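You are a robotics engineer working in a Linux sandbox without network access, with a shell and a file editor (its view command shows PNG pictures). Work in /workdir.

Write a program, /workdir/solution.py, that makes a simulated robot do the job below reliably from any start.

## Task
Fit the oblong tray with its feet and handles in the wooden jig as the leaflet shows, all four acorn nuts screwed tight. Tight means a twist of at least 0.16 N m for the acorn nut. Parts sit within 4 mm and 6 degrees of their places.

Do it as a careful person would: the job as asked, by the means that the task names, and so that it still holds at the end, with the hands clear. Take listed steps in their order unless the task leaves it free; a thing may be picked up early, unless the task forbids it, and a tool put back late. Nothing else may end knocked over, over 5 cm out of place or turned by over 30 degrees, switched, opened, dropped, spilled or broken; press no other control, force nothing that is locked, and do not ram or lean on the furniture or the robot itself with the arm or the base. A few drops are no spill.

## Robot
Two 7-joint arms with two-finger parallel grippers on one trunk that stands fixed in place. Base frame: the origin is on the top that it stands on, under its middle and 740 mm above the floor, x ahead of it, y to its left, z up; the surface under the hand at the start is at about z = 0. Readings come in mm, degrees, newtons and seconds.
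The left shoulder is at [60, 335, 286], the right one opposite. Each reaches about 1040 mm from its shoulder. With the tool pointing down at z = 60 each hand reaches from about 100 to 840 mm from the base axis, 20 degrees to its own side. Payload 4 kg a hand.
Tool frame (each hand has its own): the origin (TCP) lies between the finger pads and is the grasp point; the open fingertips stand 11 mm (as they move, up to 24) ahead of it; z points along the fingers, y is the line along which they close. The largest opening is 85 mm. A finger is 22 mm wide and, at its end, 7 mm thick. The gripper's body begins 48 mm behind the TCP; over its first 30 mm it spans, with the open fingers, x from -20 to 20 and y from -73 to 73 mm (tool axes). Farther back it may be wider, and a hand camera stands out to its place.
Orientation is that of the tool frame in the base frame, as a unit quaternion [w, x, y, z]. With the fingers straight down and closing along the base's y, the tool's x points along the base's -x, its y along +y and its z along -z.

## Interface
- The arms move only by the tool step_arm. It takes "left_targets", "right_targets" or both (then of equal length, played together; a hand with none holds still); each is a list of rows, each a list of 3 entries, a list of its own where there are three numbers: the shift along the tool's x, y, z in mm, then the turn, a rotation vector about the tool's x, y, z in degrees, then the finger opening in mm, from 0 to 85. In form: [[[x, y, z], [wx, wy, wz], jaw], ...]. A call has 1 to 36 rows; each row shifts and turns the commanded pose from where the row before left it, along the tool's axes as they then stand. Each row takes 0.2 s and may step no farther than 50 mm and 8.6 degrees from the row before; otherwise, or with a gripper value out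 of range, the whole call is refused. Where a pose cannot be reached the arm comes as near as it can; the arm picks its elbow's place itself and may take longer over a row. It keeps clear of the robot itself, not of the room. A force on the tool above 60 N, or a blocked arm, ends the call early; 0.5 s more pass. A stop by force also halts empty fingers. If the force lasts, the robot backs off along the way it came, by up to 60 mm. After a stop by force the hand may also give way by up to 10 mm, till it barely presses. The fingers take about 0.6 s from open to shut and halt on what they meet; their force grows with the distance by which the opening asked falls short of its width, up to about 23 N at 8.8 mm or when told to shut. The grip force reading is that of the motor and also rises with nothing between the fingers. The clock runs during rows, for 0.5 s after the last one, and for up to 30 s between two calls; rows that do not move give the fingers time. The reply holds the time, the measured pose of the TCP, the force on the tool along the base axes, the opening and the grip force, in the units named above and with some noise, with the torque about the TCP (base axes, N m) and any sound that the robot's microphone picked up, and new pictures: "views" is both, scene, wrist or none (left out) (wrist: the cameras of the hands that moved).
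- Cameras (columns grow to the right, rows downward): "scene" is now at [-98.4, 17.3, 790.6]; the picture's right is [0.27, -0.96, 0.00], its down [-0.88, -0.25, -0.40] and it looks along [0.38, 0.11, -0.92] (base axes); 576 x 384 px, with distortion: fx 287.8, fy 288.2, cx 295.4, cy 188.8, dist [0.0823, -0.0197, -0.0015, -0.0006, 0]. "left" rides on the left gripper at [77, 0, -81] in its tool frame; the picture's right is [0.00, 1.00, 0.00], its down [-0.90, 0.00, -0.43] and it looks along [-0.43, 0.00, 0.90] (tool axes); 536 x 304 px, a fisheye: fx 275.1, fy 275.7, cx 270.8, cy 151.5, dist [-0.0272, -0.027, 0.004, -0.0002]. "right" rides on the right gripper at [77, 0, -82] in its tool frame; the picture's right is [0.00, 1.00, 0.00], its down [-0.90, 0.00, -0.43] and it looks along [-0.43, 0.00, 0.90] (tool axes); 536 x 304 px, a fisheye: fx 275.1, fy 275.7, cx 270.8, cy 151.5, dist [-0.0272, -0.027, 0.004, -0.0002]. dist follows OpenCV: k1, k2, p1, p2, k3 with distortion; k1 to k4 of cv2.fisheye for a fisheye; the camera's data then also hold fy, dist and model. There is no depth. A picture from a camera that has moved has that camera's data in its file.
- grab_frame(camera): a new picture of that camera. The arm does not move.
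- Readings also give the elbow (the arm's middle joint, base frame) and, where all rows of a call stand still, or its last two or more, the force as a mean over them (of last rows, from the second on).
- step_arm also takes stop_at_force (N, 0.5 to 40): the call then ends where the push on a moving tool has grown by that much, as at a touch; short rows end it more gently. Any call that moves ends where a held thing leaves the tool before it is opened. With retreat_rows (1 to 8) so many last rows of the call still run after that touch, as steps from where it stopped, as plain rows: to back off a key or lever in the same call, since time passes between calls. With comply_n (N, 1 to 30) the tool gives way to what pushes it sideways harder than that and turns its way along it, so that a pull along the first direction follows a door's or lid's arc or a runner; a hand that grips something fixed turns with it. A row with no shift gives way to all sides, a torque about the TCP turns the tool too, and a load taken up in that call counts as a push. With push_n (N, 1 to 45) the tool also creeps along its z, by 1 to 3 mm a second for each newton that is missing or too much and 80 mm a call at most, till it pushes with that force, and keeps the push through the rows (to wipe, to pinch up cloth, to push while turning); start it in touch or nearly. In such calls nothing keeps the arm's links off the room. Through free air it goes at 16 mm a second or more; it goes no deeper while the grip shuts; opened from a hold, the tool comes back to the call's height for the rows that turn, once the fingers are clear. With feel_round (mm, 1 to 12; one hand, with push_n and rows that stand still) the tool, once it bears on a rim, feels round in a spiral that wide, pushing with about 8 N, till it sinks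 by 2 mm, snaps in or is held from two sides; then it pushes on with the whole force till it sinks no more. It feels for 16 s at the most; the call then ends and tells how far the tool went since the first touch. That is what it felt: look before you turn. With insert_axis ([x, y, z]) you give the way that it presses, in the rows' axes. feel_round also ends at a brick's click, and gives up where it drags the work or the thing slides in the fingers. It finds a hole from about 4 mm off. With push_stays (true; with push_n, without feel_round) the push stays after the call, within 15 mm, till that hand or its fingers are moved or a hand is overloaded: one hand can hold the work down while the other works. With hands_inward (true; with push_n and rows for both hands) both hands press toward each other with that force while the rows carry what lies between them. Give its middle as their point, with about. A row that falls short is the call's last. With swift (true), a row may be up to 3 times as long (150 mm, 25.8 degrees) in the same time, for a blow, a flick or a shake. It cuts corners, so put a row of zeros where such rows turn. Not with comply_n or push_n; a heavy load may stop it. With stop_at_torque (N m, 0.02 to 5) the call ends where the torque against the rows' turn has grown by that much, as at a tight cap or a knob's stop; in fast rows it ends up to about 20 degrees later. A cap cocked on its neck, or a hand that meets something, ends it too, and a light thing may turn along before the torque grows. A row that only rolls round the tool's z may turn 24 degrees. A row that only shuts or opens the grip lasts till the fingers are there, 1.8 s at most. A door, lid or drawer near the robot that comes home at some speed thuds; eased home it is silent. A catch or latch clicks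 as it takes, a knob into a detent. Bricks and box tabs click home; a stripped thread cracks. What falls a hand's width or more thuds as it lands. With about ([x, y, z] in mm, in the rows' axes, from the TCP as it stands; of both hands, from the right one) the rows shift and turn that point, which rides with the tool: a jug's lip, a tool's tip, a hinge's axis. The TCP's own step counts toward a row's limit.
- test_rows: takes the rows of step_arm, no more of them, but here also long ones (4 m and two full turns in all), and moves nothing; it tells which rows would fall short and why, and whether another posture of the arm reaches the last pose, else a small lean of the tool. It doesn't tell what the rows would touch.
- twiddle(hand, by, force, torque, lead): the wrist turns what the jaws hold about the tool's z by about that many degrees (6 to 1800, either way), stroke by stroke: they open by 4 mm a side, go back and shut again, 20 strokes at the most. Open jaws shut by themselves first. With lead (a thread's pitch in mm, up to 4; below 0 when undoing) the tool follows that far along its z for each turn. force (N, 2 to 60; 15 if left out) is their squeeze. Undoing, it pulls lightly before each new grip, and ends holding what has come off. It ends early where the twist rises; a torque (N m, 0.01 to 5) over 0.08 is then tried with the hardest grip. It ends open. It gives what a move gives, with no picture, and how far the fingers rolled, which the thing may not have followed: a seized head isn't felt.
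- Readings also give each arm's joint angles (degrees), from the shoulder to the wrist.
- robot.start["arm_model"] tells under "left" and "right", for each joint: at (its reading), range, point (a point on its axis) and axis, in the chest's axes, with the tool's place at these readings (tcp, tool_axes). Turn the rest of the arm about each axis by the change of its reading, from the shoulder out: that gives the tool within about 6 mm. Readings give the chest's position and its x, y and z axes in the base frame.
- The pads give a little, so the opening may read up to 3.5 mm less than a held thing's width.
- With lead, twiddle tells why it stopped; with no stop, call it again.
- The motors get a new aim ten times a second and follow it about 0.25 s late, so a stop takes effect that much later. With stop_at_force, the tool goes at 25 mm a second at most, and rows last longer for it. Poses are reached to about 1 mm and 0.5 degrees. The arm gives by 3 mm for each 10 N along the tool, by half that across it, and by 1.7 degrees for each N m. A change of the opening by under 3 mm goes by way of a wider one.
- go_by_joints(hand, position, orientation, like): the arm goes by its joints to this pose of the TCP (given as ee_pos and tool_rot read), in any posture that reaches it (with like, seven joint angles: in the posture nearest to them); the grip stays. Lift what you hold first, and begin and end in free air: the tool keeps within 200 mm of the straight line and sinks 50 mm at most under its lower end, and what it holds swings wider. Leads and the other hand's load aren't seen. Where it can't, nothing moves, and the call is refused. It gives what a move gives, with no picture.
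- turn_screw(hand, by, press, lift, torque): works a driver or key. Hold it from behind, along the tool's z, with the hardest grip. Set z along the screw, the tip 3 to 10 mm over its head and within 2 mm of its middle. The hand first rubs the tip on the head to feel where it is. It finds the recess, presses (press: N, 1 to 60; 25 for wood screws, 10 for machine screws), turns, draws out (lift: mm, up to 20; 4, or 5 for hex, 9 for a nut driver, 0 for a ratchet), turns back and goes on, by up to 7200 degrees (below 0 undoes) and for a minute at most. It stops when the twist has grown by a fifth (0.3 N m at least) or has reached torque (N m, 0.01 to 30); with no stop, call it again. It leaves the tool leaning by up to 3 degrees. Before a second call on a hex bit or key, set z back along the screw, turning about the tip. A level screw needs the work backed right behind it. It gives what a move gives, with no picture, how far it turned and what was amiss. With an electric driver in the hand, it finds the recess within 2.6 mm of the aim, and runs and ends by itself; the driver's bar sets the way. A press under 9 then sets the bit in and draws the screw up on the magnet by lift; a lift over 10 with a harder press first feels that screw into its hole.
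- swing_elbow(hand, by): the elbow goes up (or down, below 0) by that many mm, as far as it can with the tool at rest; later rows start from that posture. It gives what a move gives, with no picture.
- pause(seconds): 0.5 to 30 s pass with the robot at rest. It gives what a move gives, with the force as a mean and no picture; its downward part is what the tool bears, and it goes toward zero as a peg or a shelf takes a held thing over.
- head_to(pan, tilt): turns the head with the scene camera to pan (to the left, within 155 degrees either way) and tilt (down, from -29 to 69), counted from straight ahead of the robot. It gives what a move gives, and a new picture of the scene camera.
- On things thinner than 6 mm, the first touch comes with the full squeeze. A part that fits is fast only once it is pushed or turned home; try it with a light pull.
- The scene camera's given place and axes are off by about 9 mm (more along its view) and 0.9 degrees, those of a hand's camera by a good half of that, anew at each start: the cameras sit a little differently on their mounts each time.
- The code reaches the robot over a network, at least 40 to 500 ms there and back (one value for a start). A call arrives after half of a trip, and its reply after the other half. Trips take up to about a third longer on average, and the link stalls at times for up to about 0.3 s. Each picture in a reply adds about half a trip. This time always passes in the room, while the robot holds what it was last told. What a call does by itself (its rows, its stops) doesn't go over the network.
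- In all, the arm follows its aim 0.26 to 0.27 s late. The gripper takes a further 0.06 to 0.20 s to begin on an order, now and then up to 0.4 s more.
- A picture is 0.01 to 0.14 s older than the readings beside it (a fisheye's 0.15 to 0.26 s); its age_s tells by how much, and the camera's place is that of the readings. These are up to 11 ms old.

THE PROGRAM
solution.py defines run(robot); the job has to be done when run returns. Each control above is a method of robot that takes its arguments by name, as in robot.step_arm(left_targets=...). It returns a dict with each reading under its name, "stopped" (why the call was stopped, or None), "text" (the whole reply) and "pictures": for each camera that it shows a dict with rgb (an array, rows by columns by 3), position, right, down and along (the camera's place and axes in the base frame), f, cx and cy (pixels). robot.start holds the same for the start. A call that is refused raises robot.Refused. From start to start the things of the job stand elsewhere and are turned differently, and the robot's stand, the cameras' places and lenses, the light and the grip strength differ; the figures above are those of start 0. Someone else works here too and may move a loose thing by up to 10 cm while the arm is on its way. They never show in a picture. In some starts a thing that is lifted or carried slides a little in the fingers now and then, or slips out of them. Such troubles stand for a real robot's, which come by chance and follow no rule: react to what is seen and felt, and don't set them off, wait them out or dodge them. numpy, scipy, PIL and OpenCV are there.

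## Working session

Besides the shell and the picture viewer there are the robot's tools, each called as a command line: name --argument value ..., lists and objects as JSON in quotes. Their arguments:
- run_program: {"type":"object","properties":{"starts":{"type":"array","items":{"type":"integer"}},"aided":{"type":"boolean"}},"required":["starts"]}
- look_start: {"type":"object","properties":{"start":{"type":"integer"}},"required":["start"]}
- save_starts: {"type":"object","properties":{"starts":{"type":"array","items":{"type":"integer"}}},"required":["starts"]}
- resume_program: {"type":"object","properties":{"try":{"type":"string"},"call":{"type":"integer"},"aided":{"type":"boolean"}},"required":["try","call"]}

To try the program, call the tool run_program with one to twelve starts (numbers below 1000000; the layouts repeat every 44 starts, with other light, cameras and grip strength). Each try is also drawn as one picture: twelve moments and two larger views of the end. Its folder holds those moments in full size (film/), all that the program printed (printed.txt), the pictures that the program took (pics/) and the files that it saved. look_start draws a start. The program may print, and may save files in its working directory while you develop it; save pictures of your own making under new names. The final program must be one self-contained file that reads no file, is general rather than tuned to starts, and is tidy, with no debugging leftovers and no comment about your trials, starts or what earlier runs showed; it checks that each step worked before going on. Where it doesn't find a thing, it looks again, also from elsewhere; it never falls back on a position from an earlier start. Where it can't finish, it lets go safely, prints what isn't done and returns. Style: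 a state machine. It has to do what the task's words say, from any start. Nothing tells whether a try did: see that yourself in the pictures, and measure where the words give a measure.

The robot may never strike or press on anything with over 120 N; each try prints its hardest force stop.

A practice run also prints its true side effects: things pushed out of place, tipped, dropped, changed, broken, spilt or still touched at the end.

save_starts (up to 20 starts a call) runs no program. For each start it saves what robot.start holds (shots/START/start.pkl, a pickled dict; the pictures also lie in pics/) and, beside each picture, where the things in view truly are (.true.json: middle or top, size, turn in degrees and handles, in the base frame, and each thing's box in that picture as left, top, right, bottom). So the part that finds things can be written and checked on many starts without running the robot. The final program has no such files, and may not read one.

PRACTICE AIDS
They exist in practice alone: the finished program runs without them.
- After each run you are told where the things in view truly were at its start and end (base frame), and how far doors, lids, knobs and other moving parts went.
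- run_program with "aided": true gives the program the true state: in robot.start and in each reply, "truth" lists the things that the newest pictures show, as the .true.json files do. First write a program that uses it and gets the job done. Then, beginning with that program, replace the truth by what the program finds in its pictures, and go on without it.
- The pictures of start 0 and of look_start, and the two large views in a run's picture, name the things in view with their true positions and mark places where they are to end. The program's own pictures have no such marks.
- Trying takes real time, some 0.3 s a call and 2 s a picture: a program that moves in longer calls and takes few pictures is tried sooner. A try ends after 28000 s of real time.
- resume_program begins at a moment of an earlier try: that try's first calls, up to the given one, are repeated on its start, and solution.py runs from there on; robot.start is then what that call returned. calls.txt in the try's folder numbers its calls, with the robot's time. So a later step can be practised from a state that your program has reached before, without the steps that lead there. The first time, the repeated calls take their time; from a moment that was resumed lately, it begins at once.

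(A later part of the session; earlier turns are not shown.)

```bash
cd /workdir; cat src/j_grasp.py src/k_spot.py src/l_motion.py
```

```text
# ---------------------------------------------------------------- ways to hold the parts

TIP = 24.2      # how far the nearly closed fingertips stand ahead of the TCP
PAD = 11.0      # half a pad's width
HOVER = 60.0    # how far back the hand stops to look before it grips
FIRST_TURN = 48.0       # given to a nut before the fingers first let go of it
STROKE_OPENING = 31


def pinch(frame, pitch, across, back):
    """The tool pose, closing along the frame's y, that has the frame's origin between its pads, `back` from the tips."""
    return frame @ turn(y=pitch) @ DOWN @ shift(-across, 0, back - TIP)


def pinch_down_to(frame, pitch, depth, across=0.0):
    """A pinch whose lowest corner lies `depth` under the frame's origin."""
    sin, cos = np.sin(np.radians(pitch)), np.cos(np.radians(pitch))
    across -= 5 * sin
    return pinch(frame, pitch, across, (depth - PAD * abs(sin) - across * sin) / cos)


@dataclass
class Holds:
    """The ways to hold a part: tool poses in its frame, and how poor each is."""
    tools: np.ndarray
    costs: np.ndarray
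    width: float        # what the opening reads with the part held
    opening: float      # before the grip
    release: float      # after it


@lru_cache(maxsize=None)
def holds_of(kind, lying):
    pitches = (0, 10, -10, 20, -20, 30, -30, 40, -40, 50, -50)
    if lying:
        height, across, back, sizes = {'foot': (22, 3.5, 6.5, (22.5, 42, 40)), 'nut': (17, 3.5, 6.5, (23.5, 42, 40)),
                                       'handle': (31, 7, 4, (47, 66, 64))}[kind]
        ways = [(pinch(upright(0, 0, height, yaw), pitch, across * np.sign(pitch), back), abs(abs(pitch) - 45) / 15)
                for yaw in (0, 180) for pitch in (35, -35, 45, -45, 55, -55)]
    elif kind == 'tray':
        sizes = (3.5, 14, 14)
        ways = [(pinch_down_to(turn(z=side) @ shift(x, -87.7, 6.3) @ turn(x=33) @ upright(0, 0, 11, yaw), pitch, 11),
                 (pitch / 25) ** 2 + (x / 16) ** 2)
                for side in (0, 180) for yaw in (0, 180) for x in (0, 12, -12, 24, -24) for pitch in pitches]
    elif kind == 'handle':
        sizes = (12, 36, 26)
        ways = [(pinch(upright(0, 0, 44.5, yaw), pitch, 0, TIP - 2), (pitch / 35) ** 2)
                for yaw in (90, 270) for pitch in pitches + (60, -60)]
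    else:
        height, depth, sizes = {'foot': (22, 13, (22.5, 38, 36)), 'nut': (13, 10, (23.5, 38, 32))}[kind]
        ways = [(pinch_down_to(upright(0, 0, height, yaw), pitch, depth, across), (pitch / 25) ** 2 + (across / 6) ** 2)
                for yaw in range(0, 360, 15) for pitch in pitches for across in ((0, 5, -5) if abs(pitch) < 15 else (0,))]
    return Holds(*map(np.array, zip(*ways)), *sizes)


def is_lying(part):
    return tilt_of(part.pose) > 45


def stops_round(tools, back, up):
    """For each tool pose: itself, drawn back along the fingers, and lifted."""
    return np.stack([tools, tools @ shift(z=-back / 2), tools @ shift(z=-back), shift(z=up) @ tools], 1)


def turned_about(pivot, angle):
    """A turn about the upright through a pose, clockwise as seen from above."""
    return shift(*place(pivot)) @ turn(z=-angle) @ shift(*-place(pivot))


def equivalents(kind, pose):
    return np.array([pose @ turn(z=yaw) for yaw in range(0, 360, SYMMETRY[kind])])


@dataclass
class Transfer:
    """A way for one arm to take a part to a goal."""
    cost: float
    skew: float         # the share of the cost that is due to a poor hold
    side: str
    grasp: np.ndarray   # the tool's pose in the part's frame
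    goal: np.ndarray


def place_costs(space, places, release, twist_about=None):
    stops = stops_round(places, 40, 25)
    if twist_about is not None:
        stops = np.concatenate([stops] + [turned_about(twist_about, share * FIRST_TURN) @ stops[:, :1] for share in (0.5, 1)], 1)
    return space.cost(stops, hand_balls(release))


def transfers(space, part, goals, tool, twist):
    """The best ways for the space's arm, with its tool at `tool`, to take the part to a goal and maybe twist it there."""
    holds = holds_of(part.kind, is_lying(part))
    picks = part.pose @ holds.tools
    costs = holds.costs + swing(picks, tool) + space.cost(stops_round(picks, HOVER, 15), hand_balls(holds.opening))
    costs += space.blindness(stops_round(picks, HOVER, 15)[:, :3], carry(part.pose, middle(part.kind))).sum(1)
    order, found = np.argsort(costs)[:np.count_nonzero(np.isfinite(costs))], []
    for batch in (order[first:first + 24] for first in range(0, len(order), 24)):
        places = (goals[:, None] @ holds.tools[batch]).reshape(-1, 4, 4)
        extra = place_costs(space, places, holds.release, goals[0] if twist else None)
        turns = posture(space.side, places)[0] - np.tile(posture(space.side, picks[batch])[0], (len(goals), 1))
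        extra += np.abs(turns).max(1) / (100 if part.kind == 'tray' else 700)
        found += [Transfer(total.min(), holds.costs[index], space.side, holds.tools[index], goals[total.argmin()])
                  for index, total in zip(batch, (costs[batch] + extra.reshape(len(goals), -1)).T) if np.isfinite(total.min())]
        if len(found) >= 30:
            break
    return sorted(found, key=lambda transfer: transfer.cost)


@dataclass
class Stroke:
    """A way to turn a nut beside its handle: the tool rolls to and fro about a pose that closes across the handle."""
    tool: np.ndarray
    first: int
    last: int
    cost: float = 0.0

    def at(self, roll):
        return self.tool @ turn(z=roll)

    def roll_of(self, tool):
        return yaw_of(inverse(self.tool) @ tool)

    def rows(self, start, end):
        """The poses from one roll to another; the first, which hardly moves, gives the fingers time."""
        return [self.at(roll) for roll in np.linspace(start, end, int(np.ceil(abs(end - start) / 23.9)) + 1)]


def strokes(space, nut, tool):
    """The strokes that the space's arm, with its tool at `tool`, has room for."""
    found = []
    outward = stance_of(space.side, nut @ DOWN)[0]
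    for lean, across, (first, last) in itertools.product((0, 3, 6), (90, 270), ((-47, 47), (-47, 0), (0, 47), (-23, 23))):
        leaning = turn(z=outward) @ turn(y=-lean) @ turn(z=yaw_of(nut) - outward + across)
        stroke = Stroke(shift(*carry(nut, (0, 0, 13))) @ leaning @ DOWN @ shift(z=-16), first, last)
        along = np.array([stroke.at(roll) for roll in np.linspace(first, last, 9)])
        stops = np.concatenate([along, along[[0, -1]] @ shift(z=-40)])
        stroke.cost = space.cost(stops[None], hand_balls(STROKE_OPENING))[0] + lean + 94 / (last - first) + swing(along[:1], tool)[0]
        found.append(stroke)
    return [stroke for stroke in found if np.isfinite(stroke.cost)]


# ---------------------------------------------------------------- spotting the small parts

def resting(kind, lying, yaw):
    """A part's pose on a level surface, with its middle over the origin."""
    slope, height = {'foot': (90, 11.4), 'nut': (88.5, 11.5), 'handle': (95.5, 10.2)}[kind] if lying else (0, 0)
    pose = upright(0, 0, height, yaw) @ turn(y=slope)
    return shift(*carry(pose, middle(kind)) * (-1, -1, 0)) @ pose


RESTS = [(kind, [resting(kind, lying, yaw) for yaw in yaws]) for kind, lying, yaws in (
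    ('nut', False, (0,)), ('foot', False, (0, 30, 60)), ('handle', False, range(0, 180, 10)),
    ('nut', True, range(0, 360, 45)), ('foot', True, range(0, 360, 24)), ('handle', True, range(0, 360, 12)))]


def outline_pixels(lens, kind, pose):
    pixels = lens.project(carry(pose, np.vstack(SHAPES[kind])))
    return np.split(pixels, np.cumsum([len(piece) for piece in SHAPES[kind]])[:-1])


def paint(pieces, size):
    image = np.zeros(size, np.uint8)
    for pixels in pieces:
        cv2.fillConvexPoly(image, cv2.convexHull(np.round(pixels * 8).astype(np.int32)), 1, shift=3)
    return image


def evidence_of(view, bench):
    """For each pixel: 1 where it shows a loose part, -1 where it doesn't, 0 where the view can't tell."""
    lens, size = view.lens, view.clear.shape
    rays = lens.rays(np.stack(np.meshgrid(np.arange(1, size[1], 3), np.arange(1, size[0], 3)), -1))

    def hits(z):
        return place(lens.pose) + rays * ((z - lens.pose[2, 3]) / np.minimum(rays[..., 2:], -1e-3))

    def grown(mask):
        return cv2.resize(cv2.dilate(mask.astype(np.uint8), np.ones((3, 3))), size[::-1], interpolation=cv2.INTER_NEAREST) > 0

    blind = (plan_value(bench.top, hits(10)) < 8) | behind_leaflet(bench.leaflet, place(lens.pose), hits(0))
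    fixture = np.any([np.all(np.abs(carry(inverse(bench.jig), hits(z))[..., :2]) < JIG_HALF, -1) for z in (0, JIG_TOP)]
                     + [tray_radius(tray.pose, hits(tray.pose[2, 3] + z)) < reach
                        for tray in bench.parts('tray') for z, reach in ((0, 0.93), (23, 1.03))], 0)
    plain = 2 * np.maximum(view.contrast('part'), view.likeness('speck') * (not lens.fisheye)) - 1
    strict = np.maximum(2 * view.likeness('bare brass') - 1, view.likeness('glare') - 1)
    evidence = np.where(grown(fixture), strict, plain) * (view.clear & ~grown(blind))
    for slot in bench.slots:
        if slot.filled and slot.kind != 'tray' and (slot.kind != 'foot' or not bench.slots[4].filled):
            evidence *= 1 - cv2.dilate(paint(outline_pixels(lens, slot.kind, slot.pose), size), np.ones((7, 7)))
    return evidence.astype(np.float32)


def agreement(evidence, lens, kind, pose):
    """How much evidence a part's silhouette covers, and what share of it can be seen."""
    covered = evidence[paint(outline_pixels(lens, kind, pose), evidence.shape) > 0]
    area = max(len(covered), 1)
    return covered.sum() - 0.1 * np.count_nonzero(covered == 0), covered.sum() / area, np.count_nonzero(covered) / area


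def guesses(view, bench, evidence, blob):
    """For each kind and way of resting, the pose whose silhouette covers most of a blob's evidence."""
    lens = view.lens
    rows, columns = np.nonzero(blob)
    centre = vec(columns.mean(), rows.mean())
    zoom = 0.7 / view.sharpness(lens.on_level(centre, 15))
    corner = vec(columns.min(), rows.min()) - 100 / zoom
    size = (vec(np.ptp(columns), np.ptp(rows)) * zoom + 200).astype(int)
    own = np.where(cv2.dilate(blob.astype(np.uint8), np.ones((5, 5))) > 0, evidence, np.minimum(evidence, 0))
    patch = cv2.warpAffine(own, np.c_[np.eye(2), -corner] * zoom, tuple(size)) - 0.08
    levels = {0.0, JIG_TOP, *(tray.pose[2, 3] + TRAY_FLOOR for tray in bench.parts('tray'))}
    for (kind, poses), level in itertools.product(RESTS, levels):
        height = level + carry(poses[0], middle(kind))[2]
        spot = lens.on_level(centre, height)
        if level not in bench.level(spot + box((-12, 12), (-12, 12), (0,))):
            continue
        found = []
        for pose in poses:
            pieces = [pixels * zoom for pixels in outline_pixels(lens, kind, shift(*spot[:2], level) @ pose)]
            low, high = np.vstack(pieces).min(0), np.vstack(pieces).max(0)
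            template = paint([pixels - low for pixels in pieces], np.minimum(high - low + 2, size)[::-1].astype(int))
            _, gain, _, where = cv2.minMaxLoc(cv2.matchTemplate(patch, template.astype(np.float32), cv2.TM_CCORR))
            found.append((gain, centre + corner + (where - low) / zoom, pose))
        gain, pixel, pose = max(found, key=lambda guess: guess[0])
        yield gain, kind, shift(*lens.on_level(pixel, height)[:2], level) @ pose


@dataclass
class Sighting:
    kind: str
    pose: np.ndarray
    quality: float      # from about 0.2 for a glimpse to over 1 for a close look


def identify(view, bench, evidence, blob):
    """The part that explains most of a blob, or None; one that stands is the likelier."""
    options = sorted(((gain * (1 if tilt_of(pose) < 45 else 0.8), kind, pose)
                      for gain, kind, pose in guesses(view, bench, evidence, blob)), key=lambda guess: -guess[0])
    best, most = None, 0
    for gain, kind, pose in options[:4]:
        if gain > max(40, 0.6 * options[0][0]):
            sharpness = view.sharpness(place(pose))
            found = fit(kind, pose, [view], FLAT * (1, 1, 1, 1, 1, 3), (2 + 3 * sharpness, 3, 2, 1.5))
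            gain, purity, seen = agreement(evidence, view.lens, kind, found.pose)
            gain *= (1 + found.match) * (1 if tilt_of(pose) < 45 else 0.8)
            rests = abs(bench.level(carry(found.pose, middle(kind))) - np.min(carry(pose, SHAPES[kind][0])[:, 2])) < 5
            if gain > most and rests and purity > 0.4 * seen and found.match > 0.4:
                best, most = Sighting(kind, found.pose, min(sharpness, 1.4) * found.match * seen * found.seen), gain
    return best


def spot(view, bench, evidence, wanted):
    """The parts that the view shows at points for which wanted(point) holds."""
    evidence, sightings = evidence.copy(), []
    open_blobs = cv2.morphologyEx((evidence > 0).astype(np.uint8), cv2.MORPH_CLOSE, np.ones((3, 3)))
    for _ in range(30):
        count, labels, statistics, centres = cv2.connectedComponentsWithStats(open_blobs)
        points = view.lens.on_level(centres[1:], 15) if count > 1 else []
        areas = [area / view.sharpness(point) ** 2 * wanted(point) for area, point in zip(statistics[1:, 4], points)]
        if max(areas, default=0) < 110:
            break
        blob = labels == 1 + np.argmax(areas)
        sighting = identify(view, bench, evidence, blob)
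        if sighting:
            sightings.append(sighting)
            explained = cv2.dilate(paint(outline_pixels(view.lens, sighting.kind, sighting.pose), blob.shape), np.ones((3, 3)))
            evidence[explained > 0] = 0
            blob = explained > 0 if np.any(blob & (explained > 0)) else blob
        open_blobs[blob] = 0
        if sighting and view.lens.fisheye:
            open_blobs = cv2.morphologyEx(open_blobs, cv2.MORPH_OPEN, np.ones((2, 2)))
    return sightings


def notice(view, bench, wanted):
    """Brings the bench's loose small parts up to date with a view."""
    evidence = evidence_of(view, bench)
    for part in [part for part in bench.loose if part.kind != 'tray' and wanted(place(part.pose))]:
        _, purity, seen = agreement(evidence, view.lens, part.kind, part.pose)
        pixel = view.lens.project(carry(part.pose, middle(part.kind)))
        if seen > 0.6 and purity < -0.5 * seen and np.all((pixel > 8) & (pixel < vec(*evidence.shape[::-1]) - 8)):
            bench.loose.remove(part)
    for sighting in spot(view, bench, evidence, wanted):
        rivals = [part for part in bench.loose if part.kind != 'tray' and overlap(part, sighting)]
        if all(sighting.quality > min(0.7, part.quality) for part in rivals):
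            kept = min(rivals, key=lambda part: apart(part.pose, sighting.pose), default=Thing(sighting.kind, sighting.pose))
            kept.kind, kept.pose, kept.quality = sighting.kind, sighting.pose, sighting.quality
            bench.loose = [part for part in bench.loose if part not in rivals] + [kept]


def overlap(one, other):
    """Whether two sightings claim the same room."""
    first, second = (carry_balls(part.pose, part_balls(part.kind)) for part in (one, other))
    return np.min(cdist(first[:, :2], second[:, :2]) - first[:, 3:] - second[:, 3]) < -6


# ---------------------------------------------------------------- getting about the bench

class Motion:
    """Moves the arms about the bench without touching anything; an idle arm waits at its resting place."""

    def __init__(self, rig, bench):
        self.rig, self.bench = rig, bench
        self.looks = []     # the side, target and eye of each visit

    def space(self, arm, without=(), as_it_is=False):
        other = self.rig.other(arm)
        if as_it_is or other.load:
            balls = [carry_balls(other.tool, tool_balls(other.width, other.load)), other.links()]
        else:
            balls = [carry_balls(other.home, hand_balls(OPEN)),
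                     link_balls(other.side, posture(other.side, other.home)[1], wrist_of(other.home))]
        return Space(arm.side, self.bench.blocks(without), np.vstack([TRUNK, *balls]))

    def travel(self, arm, end, jaw=None):
        jaw = arm.jaw if jaw is None else jaw
        for may_swing in (not arm.load, True):
            if may_swing:
                arm.raise_elbow()
            ways = self.space(arm, as_it_is=True).ways(arm.joints, arm.aim, end, max(jaw, arm.width), arm.load)
            way = next((way for way, _ in itertools.islice(ways, 4) if arm.manages(way)), None)
            if way:
                stop = arm.play(way, [jaw] * len(way))
                if stop:
                    raise Mishap(f'the {arm.side} arm was stopped on its way: {stop}')
                return
        raise NoWay(f'the {arm.side} arm finds no way to {place(end).round()}')

    def allows(self, arm, poses):
        """Whether the arm can follow the poses without its elbow touching anything."""
        poses = np.array([arm.aim, *poses])
        return self.space(arm).bears(poses, trace(arm.side, arm.joints, poses)[0]) and arm.manages(list(poses[1:]))

    def rest(self, arm):
        if not arm.resting and not arm.load:
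            try:
                self.travel(arm, arm.home)
            except NoWay:
                arm.unwind()

    def go(self, arm, end, jaw=None):
        self.rest(self.rig.other(arm))
        self.travel(arm, end, jaw)

    def visit(self, target, distances=(230, 290, 360), arms=None, yaws=range(0, 360, 30)):
        """A view of the target from a free hand's camera.

        Where it can be had, it is from another side than before, and toward the wall, so that no lamp glares on the metal.
        """
        options = []
        for arm in arms or [arm for arm in self.rig.arms if not arm.load]:
            tools, costs = viewpoints(target, distances, yaws)
            eyes, balls = (tools @ CAMERA)[:, :3, 3], tool_balls(max(arm.jaw, arm.width))
            costs += self.space(arm).cost(tools[:, None], balls + (0, 0, 0, 8)) + swing(tools, arm.aim) + 0.4 * arm.resting
            costs += 2 * ramp(unit(target - eyes) @ self.bench.wall[:3, 1], 0.3, -0.2)
            for side, before, eye in self.looks[-24:]:
                if side == arm.side and np.linalg.norm(before - target) < 40:
                    costs += 1.5 * ramp(np.linalg.norm(eyes - eye, axis=1), 160, 0)
            options += [(cost, arm, tool, eye) for cost, tool, eye in zip(costs, tools, eyes)
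                        if np.isfinite(cost) and not behind_leaflet(self.bench.leaflet, eye, target)
                        and np.min(carry_balls(tool, balls) @ (0, 0, 1, -1)) > CLUTTER]
        for _, arm, tool, eye in sorted(options, key=lambda option: option[0])[:12]:
            try:
                self.go(arm, tool)
            except NoWay:
                continue
            self.looks.append((arm.side, target, eye))
            return self.rig.look(arm.side)
        raise NoWay(f'no hand can look at {target.round()}')

    def rehearse(self, arm, part, transfer):
        """Whether the arm can get through a whole transfer."""
        self.rest(self.rig.other(arm))
        holds = holds_of(part.kind, is_lying(part))
        pick, put = part.pose @ transfer.grasp, transfer.goal @ transfer.grasp
        load = Load(part.kind, inverse(transfer.grasp), holds.width)
        for there, joints in itertools.islice(self.space(arm).ways(arm.joints, arm.aim, pick @ shift(z=-HOVER), holds.opening), 1):
            joints = trace(arm.side, joints, np.array([pick, shift(z=12) @ pick]))[1]
            for onward, _ in self.space(arm, [part]).ways(joints, shift(z=12) @ pick, shift(z=25) @ put, holds.width, load):
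                return arm.manages([*there, pick, *onward, put])
        return False

    def plan(self, part, goals, twist=False, most_skew=np.inf):
        """A transfer of the part to one of the goals that has been rehearsed, or None."""
        options = [(arm, [transfer for transfer in transfers(self.space(arm, [part]), part, goals, arm.aim, twist)
                          if transfer.skew <= most_skew]) for arm in self.rig.arms]
        for arm, ways in sorted(options, key=lambda option: option[1][0].cost + 0.4 * option[0].resting if option[1] else 0):
            failed = []
            arm.raise_elbow()
            for transfer in ways:
                if len(failed) < 10 and all(gap(transfer.grasp, grasp)[1] > 17 for grasp in failed):
                    if self.rehearse(arm, part, transfer):
                        return transfer
                    failed.append(transfer.grasp)
        return None

    def free_places(self, kind, near, without=()):
        """Poses on clear table, within easy reach of both arms if there are any such, for setting a part down."""
        points = FLOOR_PLAN[::4, ::4].reshape(-1, 2)
        reach = np.array([np.linalg.norm(points - shoulder[:2], axis=1) for shoulder in SHOULDER.values()])
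        scores = np.abs(reach - 500).max(0) + 0.2 * np.linalg.norm(points - near[:2], axis=1)
        inside = (plan_value(self.bench.top, points) > (170 if kind == 'tray' else 90)) & (points[:, 0] > 180)
        points = points[inside][np.argsort(scores[inside])][:400]
        space = self.space(self.rig.arms[0], without)
        things = space.frames[:, 2, 3] > 0
        radius = {'tray': 185, 'handle': 100}.get(kind, 65)
        clear = space.to_blocks(np.c_[points, np.full(len(points), 15), np.full(len(points), radius)], things).min(1) > 0
        clear &= tray_radius(self.bench.jig, np.c_[points, 0 * points[:, 0]]) > 1 + radius / 150
        chosen = []
        for point in points[clear]:
            if len(chosen) < 4 and all(np.linalg.norm(point - other) > 70 for other in chosen):
                chosen.append(point)
        return np.array([upright(*point, 0, yaw) for point in chosen for yaw in range(0, 360, 45)]).reshape(-1, 4, 4)
```

```bash
cd /workdir; cat src/m_job.py
```

```text
# ---------------------------------------------------------------- the job

HEAD_POSES = ((0, 62), (-35, 58), (35, 58), (0, 45), (-75, 60), (75, 60))
WELL_SEEN = 0.55
CATCH = {'foot': 7.0, 'tray': 15.5, 'handle': 12.5, 'nut': 2.5}     # how high over its seat a part can catch
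PLAY = {'foot': 2.0, 'tray': 3.5, 'handle': 2.5, 'nut': 1.3}        # how high over its seat it still counts as in
NUT_HEIGHT = 29.0
THREAD = 6.3        # the depth that a nut is screwed down by, at 1 mm a turn
TWISTS = (0.24, 0.21, 0.19)     # N m; a weak grip may slide at the higher ones
MOST_TRIES = 7


@dataclass
class Task:
    """A part on its way to a slot or, with no slot, to a free place on the table."""
    part: Thing
    slot: Slot = None
    transfer: Transfer = None
    arm: Arm = None
    misses: int = 0
    stroke: Stroke = None
    turned: float = 0.0


class Job:
    """The state machine: each state is a method that returns the next one, or None at the end."""

    def __init__(self, robot):
        self.rig = Rig(robot)
        self.bench = self.motion = self.task = self.scene = self.hunt = None
        self.stage = 'foot'
        self.mishaps = 0

    def run(self):
        state = self.survey
        for _ in range(900):
            try:
                state = state()
            except Mishap as mishap:
                print(f'{mishap}')
                self.mishaps += 1
                state = self.recover if self.mishaps < 45 else None
            if state is None:
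                break
        self.finish()

    # ---- getting to know the bench

    def survey(self):
        """Finds the table, the jig, the leaflet and the wall with the head camera."""
        for arm in self.rig.arms:
            arm.unwind()
        for pan, tilt in HEAD_POSES:
            self.rig.call('head_to', pan=pan, tilt=tilt)
            self.scene = self.rig.look('scene')
            top = find_table(self.scene)
            jig = search(self.scene, 'jig', (top > 70) & cells_near(vec(450, 0), 550))
            leaflet = jig and jig.match > 0.4 and self.find_leaflet(top, jig.pose)
            if leaflet:
                self.bench = Bench(top, jig.pose, leaflet.pose, find_wall(self.scene, jig.pose, leaflet.pose), doubt=25)
                self.motion = Motion(self.rig, self.bench)
                return self.measure_jig
        raise Mishap('the jig and the leaflet are not to be seen')

    def find_leaflet(self, top, jig):
        return search(self.scene, 'leaflet', (top > 40) & cells_near(place(jig), 600) & ~cells_near(place(jig), 170))

    def measure_jig(self):
        """Looks at both ends of the jig from all round, which gives its place and how each camera sits."""
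        bench, views = self.bench, []
        for arm in self.rig.arms:
            for number, spin in enumerate((45, 135, 225, 315)):
                for end in (STUD_X, -STUD_X)[::(-1) ** number]:
                    target = carry(bench.jig, (end, 0, JIG_TOP))
                    yaw = stance_of(arm.side, shift(*target) @ DOWN)[0] + OUTWARD[arm.side] * spin
                    with suppress(NoWay):
                        views.append(self.motion.visit(target, (235, 290), [arm], (yaw, yaw - 25, yaw + 25)))
        nearer = search(views[0], 'jig', cells_near(place(bench.jig), 80)) if views else None
        bench.jig, matches = calibrate(nearer.pose if nearer else bench.jig, views + [self.scene])
        for name in SIDES:
            if sum(match > 0.6 for view, match in zip(views, matches) if view.camera is self.rig.cameras[name]) < 3:
                raise Mishap(f'the {name} camera has not got the measure of the jig')
        bench.top, bench.slots, bench.doubt = find_table(self.scene), slots_of(bench.jig), 0
        leaflet = self.find_leaflet(bench.top, bench.jig)
        bench.leaflet = fit('leaflet', leaflet.pose if leaflet else bench.leaflet, views, FLAT, (22, 14, 8, 5, 3, 2)).pose
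        bench.wall = find_wall(self.scene, bench.jig, bench.leaflet)
        self.overlook(self.scene)
        for view in views:
            self.notice(view)
        return self.choose

    def overlook(self, view):
        """Takes hints of where the tray and the small parts are from the head camera."""
        bench = self.bench
        if not any(tray.kind == 'tray' and getattr(tray, 'quality', 1) >= WELL_SEEN for tray in bench.parts()):
            hidden = behind_leaflet(bench.leaflet, place(view.lens.pose), np.dstack([FLOOR_PLAN, 0 * bench.top]))
            tray = search(view, 'tray', (bench.top > 70) & ~hidden)
            if tray:
                bench.loose = [part for part in bench.loose if part.kind != 'tray'] + [Thing('tray', tray.pose)]
        notice(view, bench, lambda point: True)

    def notice(self, view, near=None):
        notice(view, self.bench, lambda point: view.sharpness(point) > 0.65 if near is None
               else np.linalg.norm(point[:2] - near[:2]) < 150)

    def places_to_look(self, kind):
        """Goes on looking for a kind of part, with a pause after each look: first at the hints, then everywhere."""
        for pan, tilt in (None, None), *HEAD_POSES[:3]:
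            if pan is not None:
                for arm in self.rig.arms:
                    self.motion.rest(arm)
                self.rig.call('head_to', pan=pan, tilt=tilt)
                self.overlook(self.rig.look('scene'))
                yield
            for _ in range(12):
                hints = [part for part in self.bench.loose if part.quality < WELL_SEEN and (kind == 'tray') == (part.kind == 'tray')]
                if hints:
                    self.follow(max(hints, key=lambda hint: (hint.kind == kind, hint.quality)))
                    yield
        points = FLOOR_PLAN[::24, ::24].reshape(-1, 2)
        reach = np.min([np.linalg.norm(points - shoulder[:2], axis=1) for shoulder in SHOULDER.values()], 0)
        points = points[(plan_value(self.bench.top, points) > 0) & (reach < 850)]
        for point in sorted(points, key=lambda point: np.linalg.norm(point - place(self.bench.jig)[:2])):
            with suppress(NoWay):
                self.notice(self.motion.visit(vec(*point, 0), (300, 360)))
                yield

    def follow(self, hint):
        """Looks at a part that has only been glimpsed, and forgets it if that doesn't bear it out."""
        with suppress(NoWay):
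            for _ in range(2):
                if hint.kind == 'tray':
                    self.measure_tray(hint)
                elif hint in self.bench.loose and hint.quality < WELL_SEEN:
                    self.notice(self.motion.visit(carry(hint.pose, middle(hint.kind))))
                if hint.quality >= WELL_SEEN:
                    return
        if hint in self.bench.loose:
            self.bench.loose.remove(hint)

    def measure_tray(self, tray):
        """The loose tray's pose, from one view if it lies flat on the table and from two if it doesn't."""
        target = carry(tray.pose, middle('tray'))
        views = [self.motion.visit(target, (290, 350, 420))]
        found = search(views[0], 'tray', cells_near(target, 170))
        if not found or found.match < 0.6 or apart(found.pose, self.bench.jig) < 220:
            views.append(self.motion.visit(target, (290, 350, 420)))
            starts = [tray.pose] + ([shift(z=z) @ found.pose for z in (0, 50)] if found else [])
            found = max((fit('tray', start, views, (20, 20, 20, 6, 6, 6), (24, 16, 10, 6, 4, 3, 2, 1.5)) for start in starts),
                        key=lambda found: found.match)
        if found.match > 0.45:
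            tray.pose, tray.quality = found.pose, 1.0

    def find(self):
        """Looks for a part of the kind that is needed next."""
        self.hunt = self.hunt or self.places_to_look(self.stage)
        for _ in self.hunt:
            if any(part.quality >= WELL_SEEN and part.tries < MOST_TRIES for part in self.bench.loose if part.kind == self.stage):
                return self.choose
        print(f'no {self.stage} within reach is to be found')
        return None

    # ---- deciding what comes next

    def choose(self):
        """Picks the next slot in the leaflet's order and a part for it."""
        bench = self.bench
        slot = next((slot for slot in bench.slots if not slot.done), None)
        if (slot and slot.kind) != self.stage:
            return self.inspect
        if not slot or slot.tries >= MOST_TRIES:
            return None
        if slot.filled:
            self.task = Task(None, slot)
            return self.reach_nut
        for part in self.in_the_way() if slot.kind == 'tray' else []:
            if self.take_on(part, None):
                return self.approach
        parts = [part for part in bench.loose if part.kind == slot.kind and part.quality >= WELL_SEEN and part.tries < MOST_TRIES]
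        parts.sort(key=lambda part: apart(part.pose, slot.pose) + 150 * part.tries - 1000 * part.set_aside)
        for goal in (slot, None):
            for part in parts:
                if self.take_on(part, goal):
                    return self.approach
        for part in parts:
            part.tries, part.quality = part.tries + 2, WELL_SEEN - 0.1
        return self.find

    def in_the_way(self):
        """The small parts that the tray would hit or cover once it is in the jig."""
        return [part for part in self.bench.loose if part.kind != 'tray' and part.quality >= WELL_SEEN and part.tries < 3
                and not part.set_aside and np.min(tray_radius(self.bench.jig, carry(part.pose, (
                    [(0, -20, 0), (0, 20, 0)] if part.kind == 'handle' else [middle(part.kind)])))) < 1.42]

    def take_on(self, part, slot):
        """Plans a part's way to a slot, or with no slot to a free place; returns whether there is one."""
        if slot:
            if part.kind != 'tray' and (is_lying(part) or part.pose[2, 3] > 5):
                return False
            goals = equivalents(part.kind, slot.pose @ shift(z=THREAD * (part.kind == 'nut')))
            transfer = self.motion.plan(part, goals, part.kind == 'nut', np.inf if part.set_aside or part.kind == 'tray' else 1)
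        else:
            goals = self.motion.free_places(part.kind, place(part.pose), [part])
            transfer = self.motion.plan(part, goals) if len(goals) else None
        if transfer:
            self.task = Task(part, slot, transfer, self.rig.arms[SIDES.index(transfer.side)])
        return bool(transfer)

    # ---- picking up

    def approach(self):
        """Brings the open hand near the part and looks whether it is where it was thought to be."""
        task, part = self.task, self.task.part
        kind, lying, before = part.kind, is_lying(part), part.pose
        self.hunt = None
        part.tries += 1
        hover = part.pose @ task.transfer.grasp @ shift(z=-HOVER)
        self.motion.go(task.arm, hover, holds_of(kind, lying).opening)
        view = self.rig.look(task.arm.side)
        if kind == 'tray':
            found = fit('tray', part.pose, [view], (0.3, 6, 0, 0, 0, 0.3), (12, 8, 5, 3, 2, 1.5), axes=part.pose)
            part.pose, part.quality = (found.pose, 1.0) if found.match > 0.4 else (part.pose, 0.0)
        else:
            part.quality = min(part.quality, WELL_SEEN - 0.1)
            self.notice(view, place(part.pose))
        if part not in self.bench.loose or part.quality < WELL_SEEN or (part.kind, is_lying(part)) != (kind, lying):
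            return self.choose
        part.pose = min(equivalents(kind, part.pose) if not lying else [part.pose], key=lambda pose: gap(pose, before)[1])
        distance, angle = gap(part.pose, before)
        return self.grasp if distance < 5 and angle < 8 else self.choose

    def grasp(self):
        """Closes the fingers on the part, notes how it sits in them, and lifts it."""
        arm, part = self.task.arm, self.task.part
        holds = holds_of(part.kind, is_lying(part))
        tool = part.pose @ self.task.transfer.grasp
        arm.move(tool @ shift(z=-42))
        arm.move(tool @ shift(z=-12), 4, stop_at_force=4)
        arm.glide(tool, 2, stop_at_force=4)
        if gap(arm.tool, tool)[0] > 3.5:
            raise Mishap(f'the fingers have met something beside the {part.kind}')
        arm.grip(0)
        if not max(1.2, holds.width - 3) < arm.width < holds.width + 3.5:
            raise Mishap(f'the fingers have missed the {part.kind}')
        pose = part.pose
        if part.kind != 'tray':
            found = fit(part.kind, pose, [self.rig.look(arm.side)], (3, 3, 0, 0, 0, 6), (7, 4, 3, 2, 1.5))
            centred = shift(*-arm.tool[:3, 1] * carry(inverse(arm.tool), carry(pose, middle(part.kind)))[1]) @ pose
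            pose = found.pose if found.match > 0.6 else centred
        arm.load = Load(part.kind, inverse(arm.tool) @ pose, arm.width)
        self.bench.loose.remove(part)
        arm.move(shift(z=12) @ arm.aim, 4)
        return self.carry

    # ---- putting in

    def carry(self):
        """Takes the part to just over its goal, and makes sure of how it sits in the fingers there."""
        task, arm = self.task, self.task.arm
        kind, goal = arm.load.kind, task.transfer.goal
        above = shift(z=CATCH[kind] + 16 if task.slot else 25) @ goal
        self.motion.go(arm, above @ inverse(arm.load.pose))
        if kind == 'tray' and task.slot:
            return self.line_up_tray
        if (kind == 'foot' or kind != 'tray' and not task.slot) and self.has_slid(arm) and task.slot:
            raise Mishap(f'the {kind} has slid in the fingers')
        return self.seat if task.slot else self.set_down

    def has_slid(self, arm):
        """Looks at the part in the fingers, and takes up its new pose if it has moved in them."""
        view = self.rig.look(arm.side)
        before = arm.tool @ arm.load.pose
        level = upright(0, 0, 0, yaw_of(arm.tool @ turn(z=90)) - 90)
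        found = fit(arm.load.kind, before, [view], (3, 0.5, 3, 1, 5, 3), (12, 8, 5, 3, 2, 1.5), axes=level)
        corners = np.vstack(SHAPES[arm.load.kind])
        moved = np.linalg.norm(view.lens.project(carry(found.pose, corners)) - view.lens.project(carry(before, corners)), axis=1)
        slid = found.match > 0.65 and moved.mean() > 3.5
        if slid:
            arm.load.pose = inverse(arm.tool) @ found.pose
        return slid

    def line_up_tray(self):
        """Measures the tray's holes with the free hand's camera and brings them over the studs."""
        arm, goal = self.task.arm, self.task.transfer.goal
        viewer, view = self.rig.other(arm), None
        for height, needed in zip((32, 24, 22, 22, 22, 22, 22, 22), np.linspace(0.7, 0.35, 8)):
            view = self.rig.look(viewer.side) if view else self.motion.visit(carry(goal, (0, 0, 32)), (240, 290, 340))
            outline = fit('tray', arm.tool @ arm.load.pose, [view], (6, 6, 6, 4, 4, 3), (16, 10, 6, 4, 3, 2, 1.5), axes=goal)
            holes = fit('holes', outline.pose, [view], (2, 2, 1.5, 0.6, 0.6, 1), (4, 3, 2, 1.5, 1.5), axes=goal)
            if holes.match * holes.seen < needed:
                view = None
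                continue
            change = gap(holes.pose, arm.tool @ arm.load.pose)
            arm.load.pose = inverse(arm.tool) @ holes.pose
            arm.move(shift(z=height) @ goal @ inverse(arm.load.pose), 4)
            if height < 30 and change[0] < 1.2 and change[1] < 0.8:
                return self.seat
        raise Mishap("the tray's holes can't be lined up")

    def seat(self):
        """Lowers the part into its slot, feeling round where it catches."""
        task, arm = self.task, self.task.arm
        kind, goal = arm.load.kind, task.transfer.goal
        tool = goal @ inverse(arm.load.pose)

        def lower():
            height = (arm.tool @ arm.load.pose)[2, 3] - goal[2, 3]
            arm.glide(shift(z=-height - 3) @ arm.aim, 0.7, stop_at_force=2.5)
            return (arm.tool @ arm.load.pose)[2, 3] - goal[2, 3]

        for height in (9, 5.5, 3) if kind != 'tray' else (3,):
            if arm.glide(shift(z=CATCH[kind] + height) @ tool, 3, stop_at_force=3):
                break
        height = lower()
        for radius in (1.2, 2.2):
            if PLAY[kind] < height < CATCH[kind] + 3:
                self.feel_round(arm, shift(z=height) @ goal, radius)
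                height = lower()
        if -2.2 < height <= PLAY[kind]:
            return self.release
        task.slot.tries += 1
        task.misses += 1
        arm.move(shift(z=CATCH[kind] + 16 - height) @ arm.aim, 2)
        if task.misses > 1:
            raise Mishap(f'the {task.slot.name} does not go in')
        return self.carry

    def feel_round(self, arm, centre, radius):
        """Presses the held part down lightly and moves it round in a widening spiral, with a little waggle."""
        waggle = 2.5 if arm.load.kind == 'foot' else 0.4
        poses = [shift(*radius * min(1, n / 16) * vec(np.cos(n * np.pi / 4), np.sin(n * np.pi / 4)))
                 @ centre @ turn(z=waggle * np.sin(n * np.pi / 6)) @ inverse(arm.load.pose) for n in range(1, 25)]
        arm.play(poses + [centre @ inverse(arm.load.pose)] * 3, push_n=3, insert_axis=(-arm.aim[2, :3]).round(4).tolist())

    def let_go(self, arm, opening):
        arm.grip(opening)
        arm.load = None
        arm.move(arm.aim @ shift(z=-40), 6)

    def release(self):
        """Lets go of a part that is in, and looks whether it stays there; a nut is felt for as it is screwed down."""
        arm, slot = self.task.arm, self.task.slot
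        if slot.kind == 'nut':
            pivot = arm.tool @ arm.load.pose
            arm.play([shift(z=-angle / 360) @ turned_about(pivot, angle) @ arm.aim for angle in np.linspace(0, FIRST_TURN, 7)[1:]])
        self.let_go(arm, holds_of(slot.kind, False).release)
        slot.filled = slot.kind == 'nut' or self.confirm(slot, self.rig.look(arm.side))
        if not slot.filled:
            self.vacate(slot)
        return self.choose

    def set_down(self):
        """Stands the part on the table, to be picked up afresh."""
        arm, part, goal = self.task.arm, self.task.part, self.task.transfer.goal
        tool = goal @ inverse(arm.load.pose)
        arm.move(shift(z=16) @ tool, 5)
        arm.glide(shift(z=-12) @ tool, 1.2, stop_at_force=2.5)
        part.pose, part.set_aside = upright(*place(arm.tool @ arm.load.pose)[:2], 0, yaw_of(goal)), True
        part.quality = WELL_SEEN if part.kind != 'tray' else 0.0
        self.bench.loose.append(part)
        self.let_go(arm, max(holds_of(part.kind, False).release, arm.width + 12))
        return self.choose

    # ---- checking

    def shows(self, view, slot):
        """Whether the view shows the part in its slot."""
        found = fit(slot.kind, slot.pose, [view], (2, 2, 0, 0, 0, 2), (5, 3, 2, 1.5))
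        distance, angle = gap(found.pose, slot.pose)
        return found.match > 0.45 and found.seen > 0.3 and distance < (2.8 if slot.kind == 'foot' else 4) and angle < 5

    def confirm(self, slot, view):
        """Whether the part is in its slot, by that view or by up to three more from other sides."""
        target, distances = carry(slot.pose, middle(slot.kind)), (290, 350) if slot.kind == 'tray' else (200, 250, 300)
        with suppress(NoWay):
            return self.shows(view, slot) or any(self.shows(self.motion.visit(target, distances), slot) for _ in range(3))
        return False

    def inspect(self):
        """Looks over the step that has just been done, before the next one covers it."""
        view = self.motion.visit(carry(self.bench.jig, (0, 0, 40)), (270, 320, 380))
        for slot in self.bench.slots:
            if slot.kind == self.stage and slot.filled and slot.kind in ('foot', 'handle') and not self.confirm(slot, view):
                self.vacate(slot)
        self.notice(view)
        self.stage, self.hunt = next((slot.kind for slot in self.bench.slots if not slot.done), None), None
        return self.choose

    def vacate(self, slot):
        """Gives up a part that isn't in its slot after all; it is then looked for round there."""
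        slot.filled = False
        slot.tries += 1
        self.bench.loose.append(Thing(slot.kind, slot.pose))
        raise Mishap(f'the {slot.name} has not stayed in its place')

    # ---- screwing

    def reach_nut(self):
        """Brings a hand's open fingers down round the nut that is to be screwed."""
        task, slot = self.task, self.task.slot
        slot.tries += 1
        options = [(stroke.cost + 0.6 * arm.resting, arm, stroke) for arm in self.rig.arms
                   for stroke in strokes(self.motion.space(arm, [slot]), slot.pose, arm.aim)]
        for _, arm, stroke in sorted(options, key=lambda option: option[0])[:8]:
            with suppress(NoWay):
                self.motion.go(arm, stroke.at(stroke.first) @ shift(z=-40), STROKE_OPENING + 3)
                if self.motion.allows(arm, [stroke.at(roll) for roll in np.linspace(stroke.first, stroke.last, 9)]):
                    task.arm, task.stroke = arm, stroke
                    for back, step in ((26, 6), (12, 3), (0, 2)):
                        arm.move(stroke.at(stroke.first) @ shift(z=-back), step, stop_at_force=4)
                    return self.run_down
        raise Mishap(f'no hand can turn the {slot.name}')

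    def run_down(self):
        """Turns the nut in short strokes beside the handle until it resists."""
        task, arm, stroke = self.task, self.task.arm, self.task.stroke
        while task.turned < 1.6 * THREAD * 360:
            poses, jaws = [], []
            for roll in (stroke.roll_of(arm.aim), stroke.last, stroke.last):
                back, onward = stroke.rows(roll, stroke.first), stroke.rows(stroke.first, stroke.last)
                poses += back + onward
                jaws += [STROKE_OPENING] * len(back) + [0] * len(onward)
            if arm.play(poses, jaws, stop_at_torque=0.12):
                return self.tighten
            task.turned += 3 * (stroke.last - stroke.first)
            if abs(arm.width - holds_of('nut', False).width) > 3:
                self.vacate(task.slot)
        return self.tighten

    def tighten(self):
        """Twists the nut with the hardest grip until the wrist feels that it is tight."""
        task, arm, stroke = self.task, self.task.arm, self.task.stroke
        roll = float(np.clip(-12, stroke.first, stroke.last - 24))
        for _ in range(3):
            arm.grip(STROKE_OPENING)
            arm.play(stroke.rows(stroke.roll_of(arm.aim), roll))
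            twist = TWISTS[min(task.misses, len(TWISTS) - 1)]
            reply = self.rig.call('twiddle', hand=arm.side, by=24, force=60, torque=twist, lead=1)
            arm.resume()
            arm.jaw = arm.width
            if 'rose to the torque' in (reply['stopped'] or ''):
                return self.gauge
        task.misses += 1
        if task.misses > 5:
            raise Mishap(f'the {task.slot.name} does not get tight')
        return self.run_down

    def gauge(self):
        """Touches the tight nut's top, to make sure that it has come all the way down."""
        arm, slot, stroke = self.task.arm, self.task.slot, self.task.stroke
        tool = stroke.at(stroke.roll_of(arm.aim))
        arm.move(tool @ shift(z=-40), 6)
        arm.grip(0)
        touched = arm.glide(tool @ shift(z=-15), 1.5, stop_at_force=2.5)
        slot.tight = bool(touched) and carry(inverse(slot.pose), carry(arm.tool, (0, 0, TIP)))[2] < NUT_HEIGHT + THREAD / 2
        arm.move(tool @ shift(z=-50), 6)
        if not slot.tight:
            raise Mishap(f'the {slot.name} binds before it is down')
        return self.choose

    # ---- when something has gone wrong

    def recover(self):
        """Frees the hands: a part that is still held is set down, one that has fallen is looked for."""
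        if not self.bench or not self.bench.slots:
            return self.survey
        self.hunt = None
        for arm in self.rig.arms:
            if arm.load and not arm.holding:
                pose = arm.tool @ arm.load.pose
                self.bench.loose.append(Thing(arm.load.kind, upright(*place(pose)[:2], self.bench.level(place(pose)), yaw_of(pose))))
                arm.load = None
            if not arm.load and arm.tool[2, 3] < 110:
                arm.grip(max(arm.jaw, min(OPEN, arm.width + 11)))
                arm.glide(arm.aim @ shift(z=-40), 5)
        arm = next((arm for arm in self.rig.arms if arm.load), None)
        if not arm:
            return self.choose
        goals = self.motion.free_places(arm.load.kind, place(arm.tool))
        tools = goals @ inverse(arm.load.pose)
        costs = place_costs(self.motion.space(arm), tools, round(arm.width + 12)) + swing(tools, arm.aim) if len(goals) else []
        for index in np.argsort(costs)[:12]:
            with suppress(NoWay):
                self.motion.go(arm, shift(z=25) @ tools[index])
                self.task.slot, self.task.transfer.goal = None, goals[index]
                return self.carry
        return None

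    def finish(self):
        """Lets go of anything still held, takes the hands clear and tells what isn't done."""
        for arm in self.rig.arms:
            with suppress(Mishap):
                if arm.load:
                    arm.glide(shift(z=-arm.aim[2, 3]) @ arm.aim, 3, stop_at_force=3)
                    self.let_go(arm, min(OPEN, arm.width + 12))
            with suppress(Mishap):
                if self.motion:
                    self.motion.rest(arm)
        undone = [slot.name for slot in self.bench.slots if not slot.done] if self.bench and self.bench.slots else ['everything']
        print('not done: ' + ', '.join(undone) if undone else 'the tray is fitted and its four nuts are tight')


def run(robot):
    Job(robot).run()
```

```bash
cd /workdir; cat dev/load.py; echo ------; cat tmp/d1.py; echo ------; cat tmp/p1.py; echo -----; cat tmp/sub.py; cat tmp/lg.sh; cat tmp/looks.py; ls shots | head -50
```

```text
import glob as _g, sys as _s, pickle, json, time
_s.path.insert(0,'/workdir/tmp')
from mont import mont
for _f in sorted(_g.glob('/workdir/src/[a-z]_*.py')): exec(compile(open(_f).read(),_f,'exec'))
np.set_printoptions(precision=2,suppress=True,linewidth=200)
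def start(s): return pickle.load(open(f'/workdir/shots/{s}/start.pkl','rb'))
def snap(r,n):
    d=pickle.load(open(_g.glob(f'/workdir/runs/{r:03d}*/snap_{n:03d}_*')[0],'rb')); return d
def truth(s):
    out=[]
    for c in('scene','left','right'):
        for t in json.load(open(f'/workdir/shots/{s}/pics/000_{c}.true.json'))['things']:
            if not any(t['name']==o['name'] and np.allclose(t['centre'],o['centre'],atol=3) for o in out): out.append(t)
    return out
def tool_of(r,side):
    q=r[side+'_tool_rot']; T=shift(*r[side+'_ee_pos']); T[:3,:3]=Rotation.from_quat([*q[1:],q[0]]).as_matrix(); return T
MOUNT0={'left':vec(3.54,-12.16,-10.15,-0.49,-0.5,0.04),'right':vec(-0.75,-0.72,0.02,-0.27,0,-0.26),'scene':vec(1.96,-0.7,8,-0.26,0.17,0.1)}
_cams={}
def cams(s):
    if s not in _cams:
        st=start(s); _cams[s]={c:Camera(table_colour(st['pictures'][c]),MOUNT0[c].copy() if s==0 else np.zeros(6)) for c in('scene','left','right')}
    return _cams[s]
def mkview(pic,r,name,cam):
    B=[TRUNK]; blocks=[]
    for side in SIDES:
        T=tool_of(r,side); w=min(85,max(0,r[side+'_gripper_width']))
        if side==name: blocks=[carry(T,b) for b in finger_blocks(w)]
        else: B.append(carry_balls(T,hand_balls(round(w))))
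        B.append(link_balls(side,vec(*r[side+'_elbow']),wrist_of(T)))
    return View(pic,cam,np.vstack(B),blocks)
def startview(s,name):
    st=start(s); return mkview(st['pictures'][name],st,name,cams(s)[name])
def snapview(r,n):
    d=snap(r,n); p=d['pic']
    name='scene' if p['model']!='fisheye' else min(SIDES,key=lambda s:np.linalg.norm(vec(*d['last'][s+'_ee_pos'])-p['position']))
    v=mkview(p,d['last'],name,cams(0)[name]); v.tool=tool_of(d['last'],name) if name!='scene' else None; v.truth=d.get('truth'); v.last=d['last']
    return v
def draw(view,items,k=2,crop=None,reach=1.5):
    im=cv2.resize((255*np.clip(view.picture['rgb']/255.,0,1)**0.75).astype(np.uint8)[...,::-1],None,fx=k,fy=k,interpolation=cv2.INTER_CUBIC)
    for kind,pose in items:
        P,_=edge_points(kind,pose,view.lens)
        for u in view.lens.project(carry(pose,P)): cv2.circle(im,tuple(np.round((u+.5)*k-.5).astype(int)),1 if k>3 else 0,(255,0,0),-1)
        if reach:
            for u in Edges(view,kind,pose,reach).pixels: cv2.circle(im,tuple(np.round((u+.5)*k-.5).astype(int)),1 if k>3 else 0,(0,255,0),-1)
    if crop:
        c=view.lens.project(carry(items[0][1],middle(items[0][0])))*k
        im=cv2.getRectSubPix(im,crop,(float(round(c[0])),float(round(c[1]))))
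    return im
def tpose(t):
    """true pose of an upright thing"""
    return upright(*t['centre'][:2],t['foot_top_z'][0],t['yaw'])
KIND={'tray foot':'foot','oblong tray':'tray','tray handle':'handle','acorn nut':'nut','leaflet':'leaflet'}
def ps(P): return f"{place(P).round(2)} yaw {yaw_of(P):.2f} tilt {tilt_of(P):.2f}"
def home(side): return upright(340,260*OUTWARD[side],450,180)@DOWN
def parked(side):
    T=home(side); return np.vstack([carry_balls(T,hand_balls(40)),link_balls(side,posture(side,T)[1],wrist_of(T))])
def truebench(s,L=None):
    L=L or pickle.load(open('/workdir/dev/layouts.pkl','rb')); l=L[s]; T=truth(s)
    tray=[tpose(t) for t in T if 'oblong' in t['name']][0]
    lf=[tpose(t) for t in T if 'leaflet' in t['name']][0]
    jig=l.get('cjig')
    if jig is None: jig=shift(*(place(tray)-place(l['tray']))*(0.8,0.8,0))@l['jig']
    b=Bench(l['top'],jig,lf,l.get('cwall',l['wall']@shift(y=10)))
    b.loose=[Thing(KIND[t['name']],tpose(t)) for t in T if KIND.get(t['name']) in SEAT_HEIGHT]; b.slots=slots_of(jig)
    return b
import zlib
def look(run,n,final_mount=True):
    D=_g.glob(f'/workdir/runs/{run}*')[0]; d=pickle.loads(zlib.decompress(open(f'{D}/look_{n:03d}.pkl','rb').read()))
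    d['pic']['rgb']=cv2.imdecode(d['pic']['rgb'],1); mount=d['mount']
    if final_mount and not mount.any():
        st=sorted(_g.glob(f'{D}/state_*'))
        if st: mount=state(st[0])['cameras'][d['name']].mount
    v=mkview(d['pic'],d['last'],d['name'],Camera(d['wood'],mount)); v.d=d; v.truth=d['truth']; v.number=n
    if d['name']!='scene': v.tool=tool_of(d['last'],d['name'])
    if d['bench']:
        B=d['bench']; v.bench=Bench(B['top'].astype(float),B['jig'],B['leaflet'],B['wall'],[Thing(*p) for p in B['loose']],slots_of(B['jig']))
        for s,f in zip(v.bench.slots,B['filled']): s.filled=f
    return v
class _U(pickle.Unpickler):
    def persistent_load(self,n): return globals()[n]
def state(f):
    import io; return _U(io.BytesIO(zlib.decompress(open(f,'rb').read()))).load()
------
exec(open('dev/load.py').read())
import glob
class FakeRobot:
    class Refused(Exception): pass
def restore(f):
    k=state(f); r=FakeRobot(); r.start={**k['reading'],'pictures':{}}; r.test_rows=lambda **a:{}
    job=Job(r); job.bench,job.rig.cameras,job.stage=k['bench'],k['cameras'],k['stage']; job.motion=Motion(job.rig,job.bench); job.motion.looks=k['looks']
    for a,v in zip(job.rig.arms,k['arms']): vars(a).update(v)
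    if k['task']: job.task=Task(**{**k['task'],'arm':k['task']['arm'] and job.rig.arms[SIDES.index(k['task']['arm'])]})
    job.motion.rest=lambda arm:None
    return job
------
exec(open('tmp/d1.py').read())
import os,time
# replan the tray in all recorded runs
for D in sorted(glob.glob('runs/027_start*')):
    for f in sorted(glob.glob(D+'/state_*_approach*')):
        k=state(f)
        if k['task']['part'].kind!='tray': continue
        job=restore(f); job.rig.robot.swing_elbow=lambda **a:{}; part=job.task.part; slot=job.bench.slots[4]; t0=time.time()
        ok=job.take_on(part,slot); t=job.task.transfer; arm=job.task.arm
        s=f"{D[5:]} {ok} {time.time()-t0:.1f}s "
        if ok:
            pick=part.pose@t.grasp; L=Load('tray',inverse(t.grasp),3)
            j=posture(arm.side,pick)[0]
            way,_=next(job.motion.space(arm,[part]).ways(j,shift(z=12)@pick,shift(z=25)@t.goal@t.grasp,3,L),([],0))
            s+=f"{arm.side} cost {t.cost:.1f} skew {t.skew:.1f} rows {len(way)} top {max([(w@L.pose)[2,3] for w in way],default=0):.0f} yaw {yaw_of(part.pose):.0f}->{yaw_of(t.goal):.0f}"
        else: s+=f"aside {job.take_on(part,None)} {ps(job.task.transfer.goal)}"
        print(s); break
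-----
def sub(f,a,b):
    f='/workdir/src/'+f if not f.startswith(('dev/','tmp/')) else '/workdir/'+f
    s=open(f).read(); assert s.count(a)==1,(f,s.count(a),a); open(f,'w').write(s.replace(a,b))
def between(f,a,z,b):
    f='/workdir/src/'+f if not f.startswith(('dev/','tmp/')) else '/workdir/'+f
    s=open(f).read(); assert s.count(a)==1,(f,s.count(a),a); i=s.index(a); j=s.index(z,i+1) if z else len(s); open(f,'w').write(s[:i]+b+s[j:])
#!/bin/bash
# lg.sh RUN FROM TO : log lines between sim times
awk -v a=$2 -v b=$3 '/^\[[0-9]+s/{t=substr($1,2)+0} t>=a && t<=b' /workdir/runs/$1/log.txt | sed -E "s/, 'hardest press[^}]*so far': '[0-9]+ N'//; s/, 'stops so far': [0-9]+//" | grep -v "^ *#[0-9]* [a-z_]* {'\(hardest press of base, trunk or arm so far': '[0-9]* N'\|stops so far': [0-9]*\)}$" | grep -v "swing {" | cut -c1-${4:-250}
exec(open('dev/load.py').read())
import sys
cols=int(sys.argv[1]); sc=float(sys.argv[2]); ims=[]
for a in sys.argv[3:]:
    r,n=a.split(':')
    for k in n.split(','):
        for j in (range(int(k.split('-')[0]),int(k.split('-')[1])+1) if '-' in k else [int(k)]):
            v=look(r,j); im=(255*(v.picture['rgb'][...,::-1]/255.)**0.8).astype(np.uint8).copy(); cv2.putText(im,f"{r} L{j} {v.d['state']} {v.d['name']}",(5,15),0,0.5,(0,255,0)); ims.append(im)
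mont(ims,'tmp/m.png',cols,sc)
0
1
10
11
12
13
14
15
16
17
18
19
2
20
21
22
23
24
25
26
27
28
29
3
4
5
6
7
8
9
```

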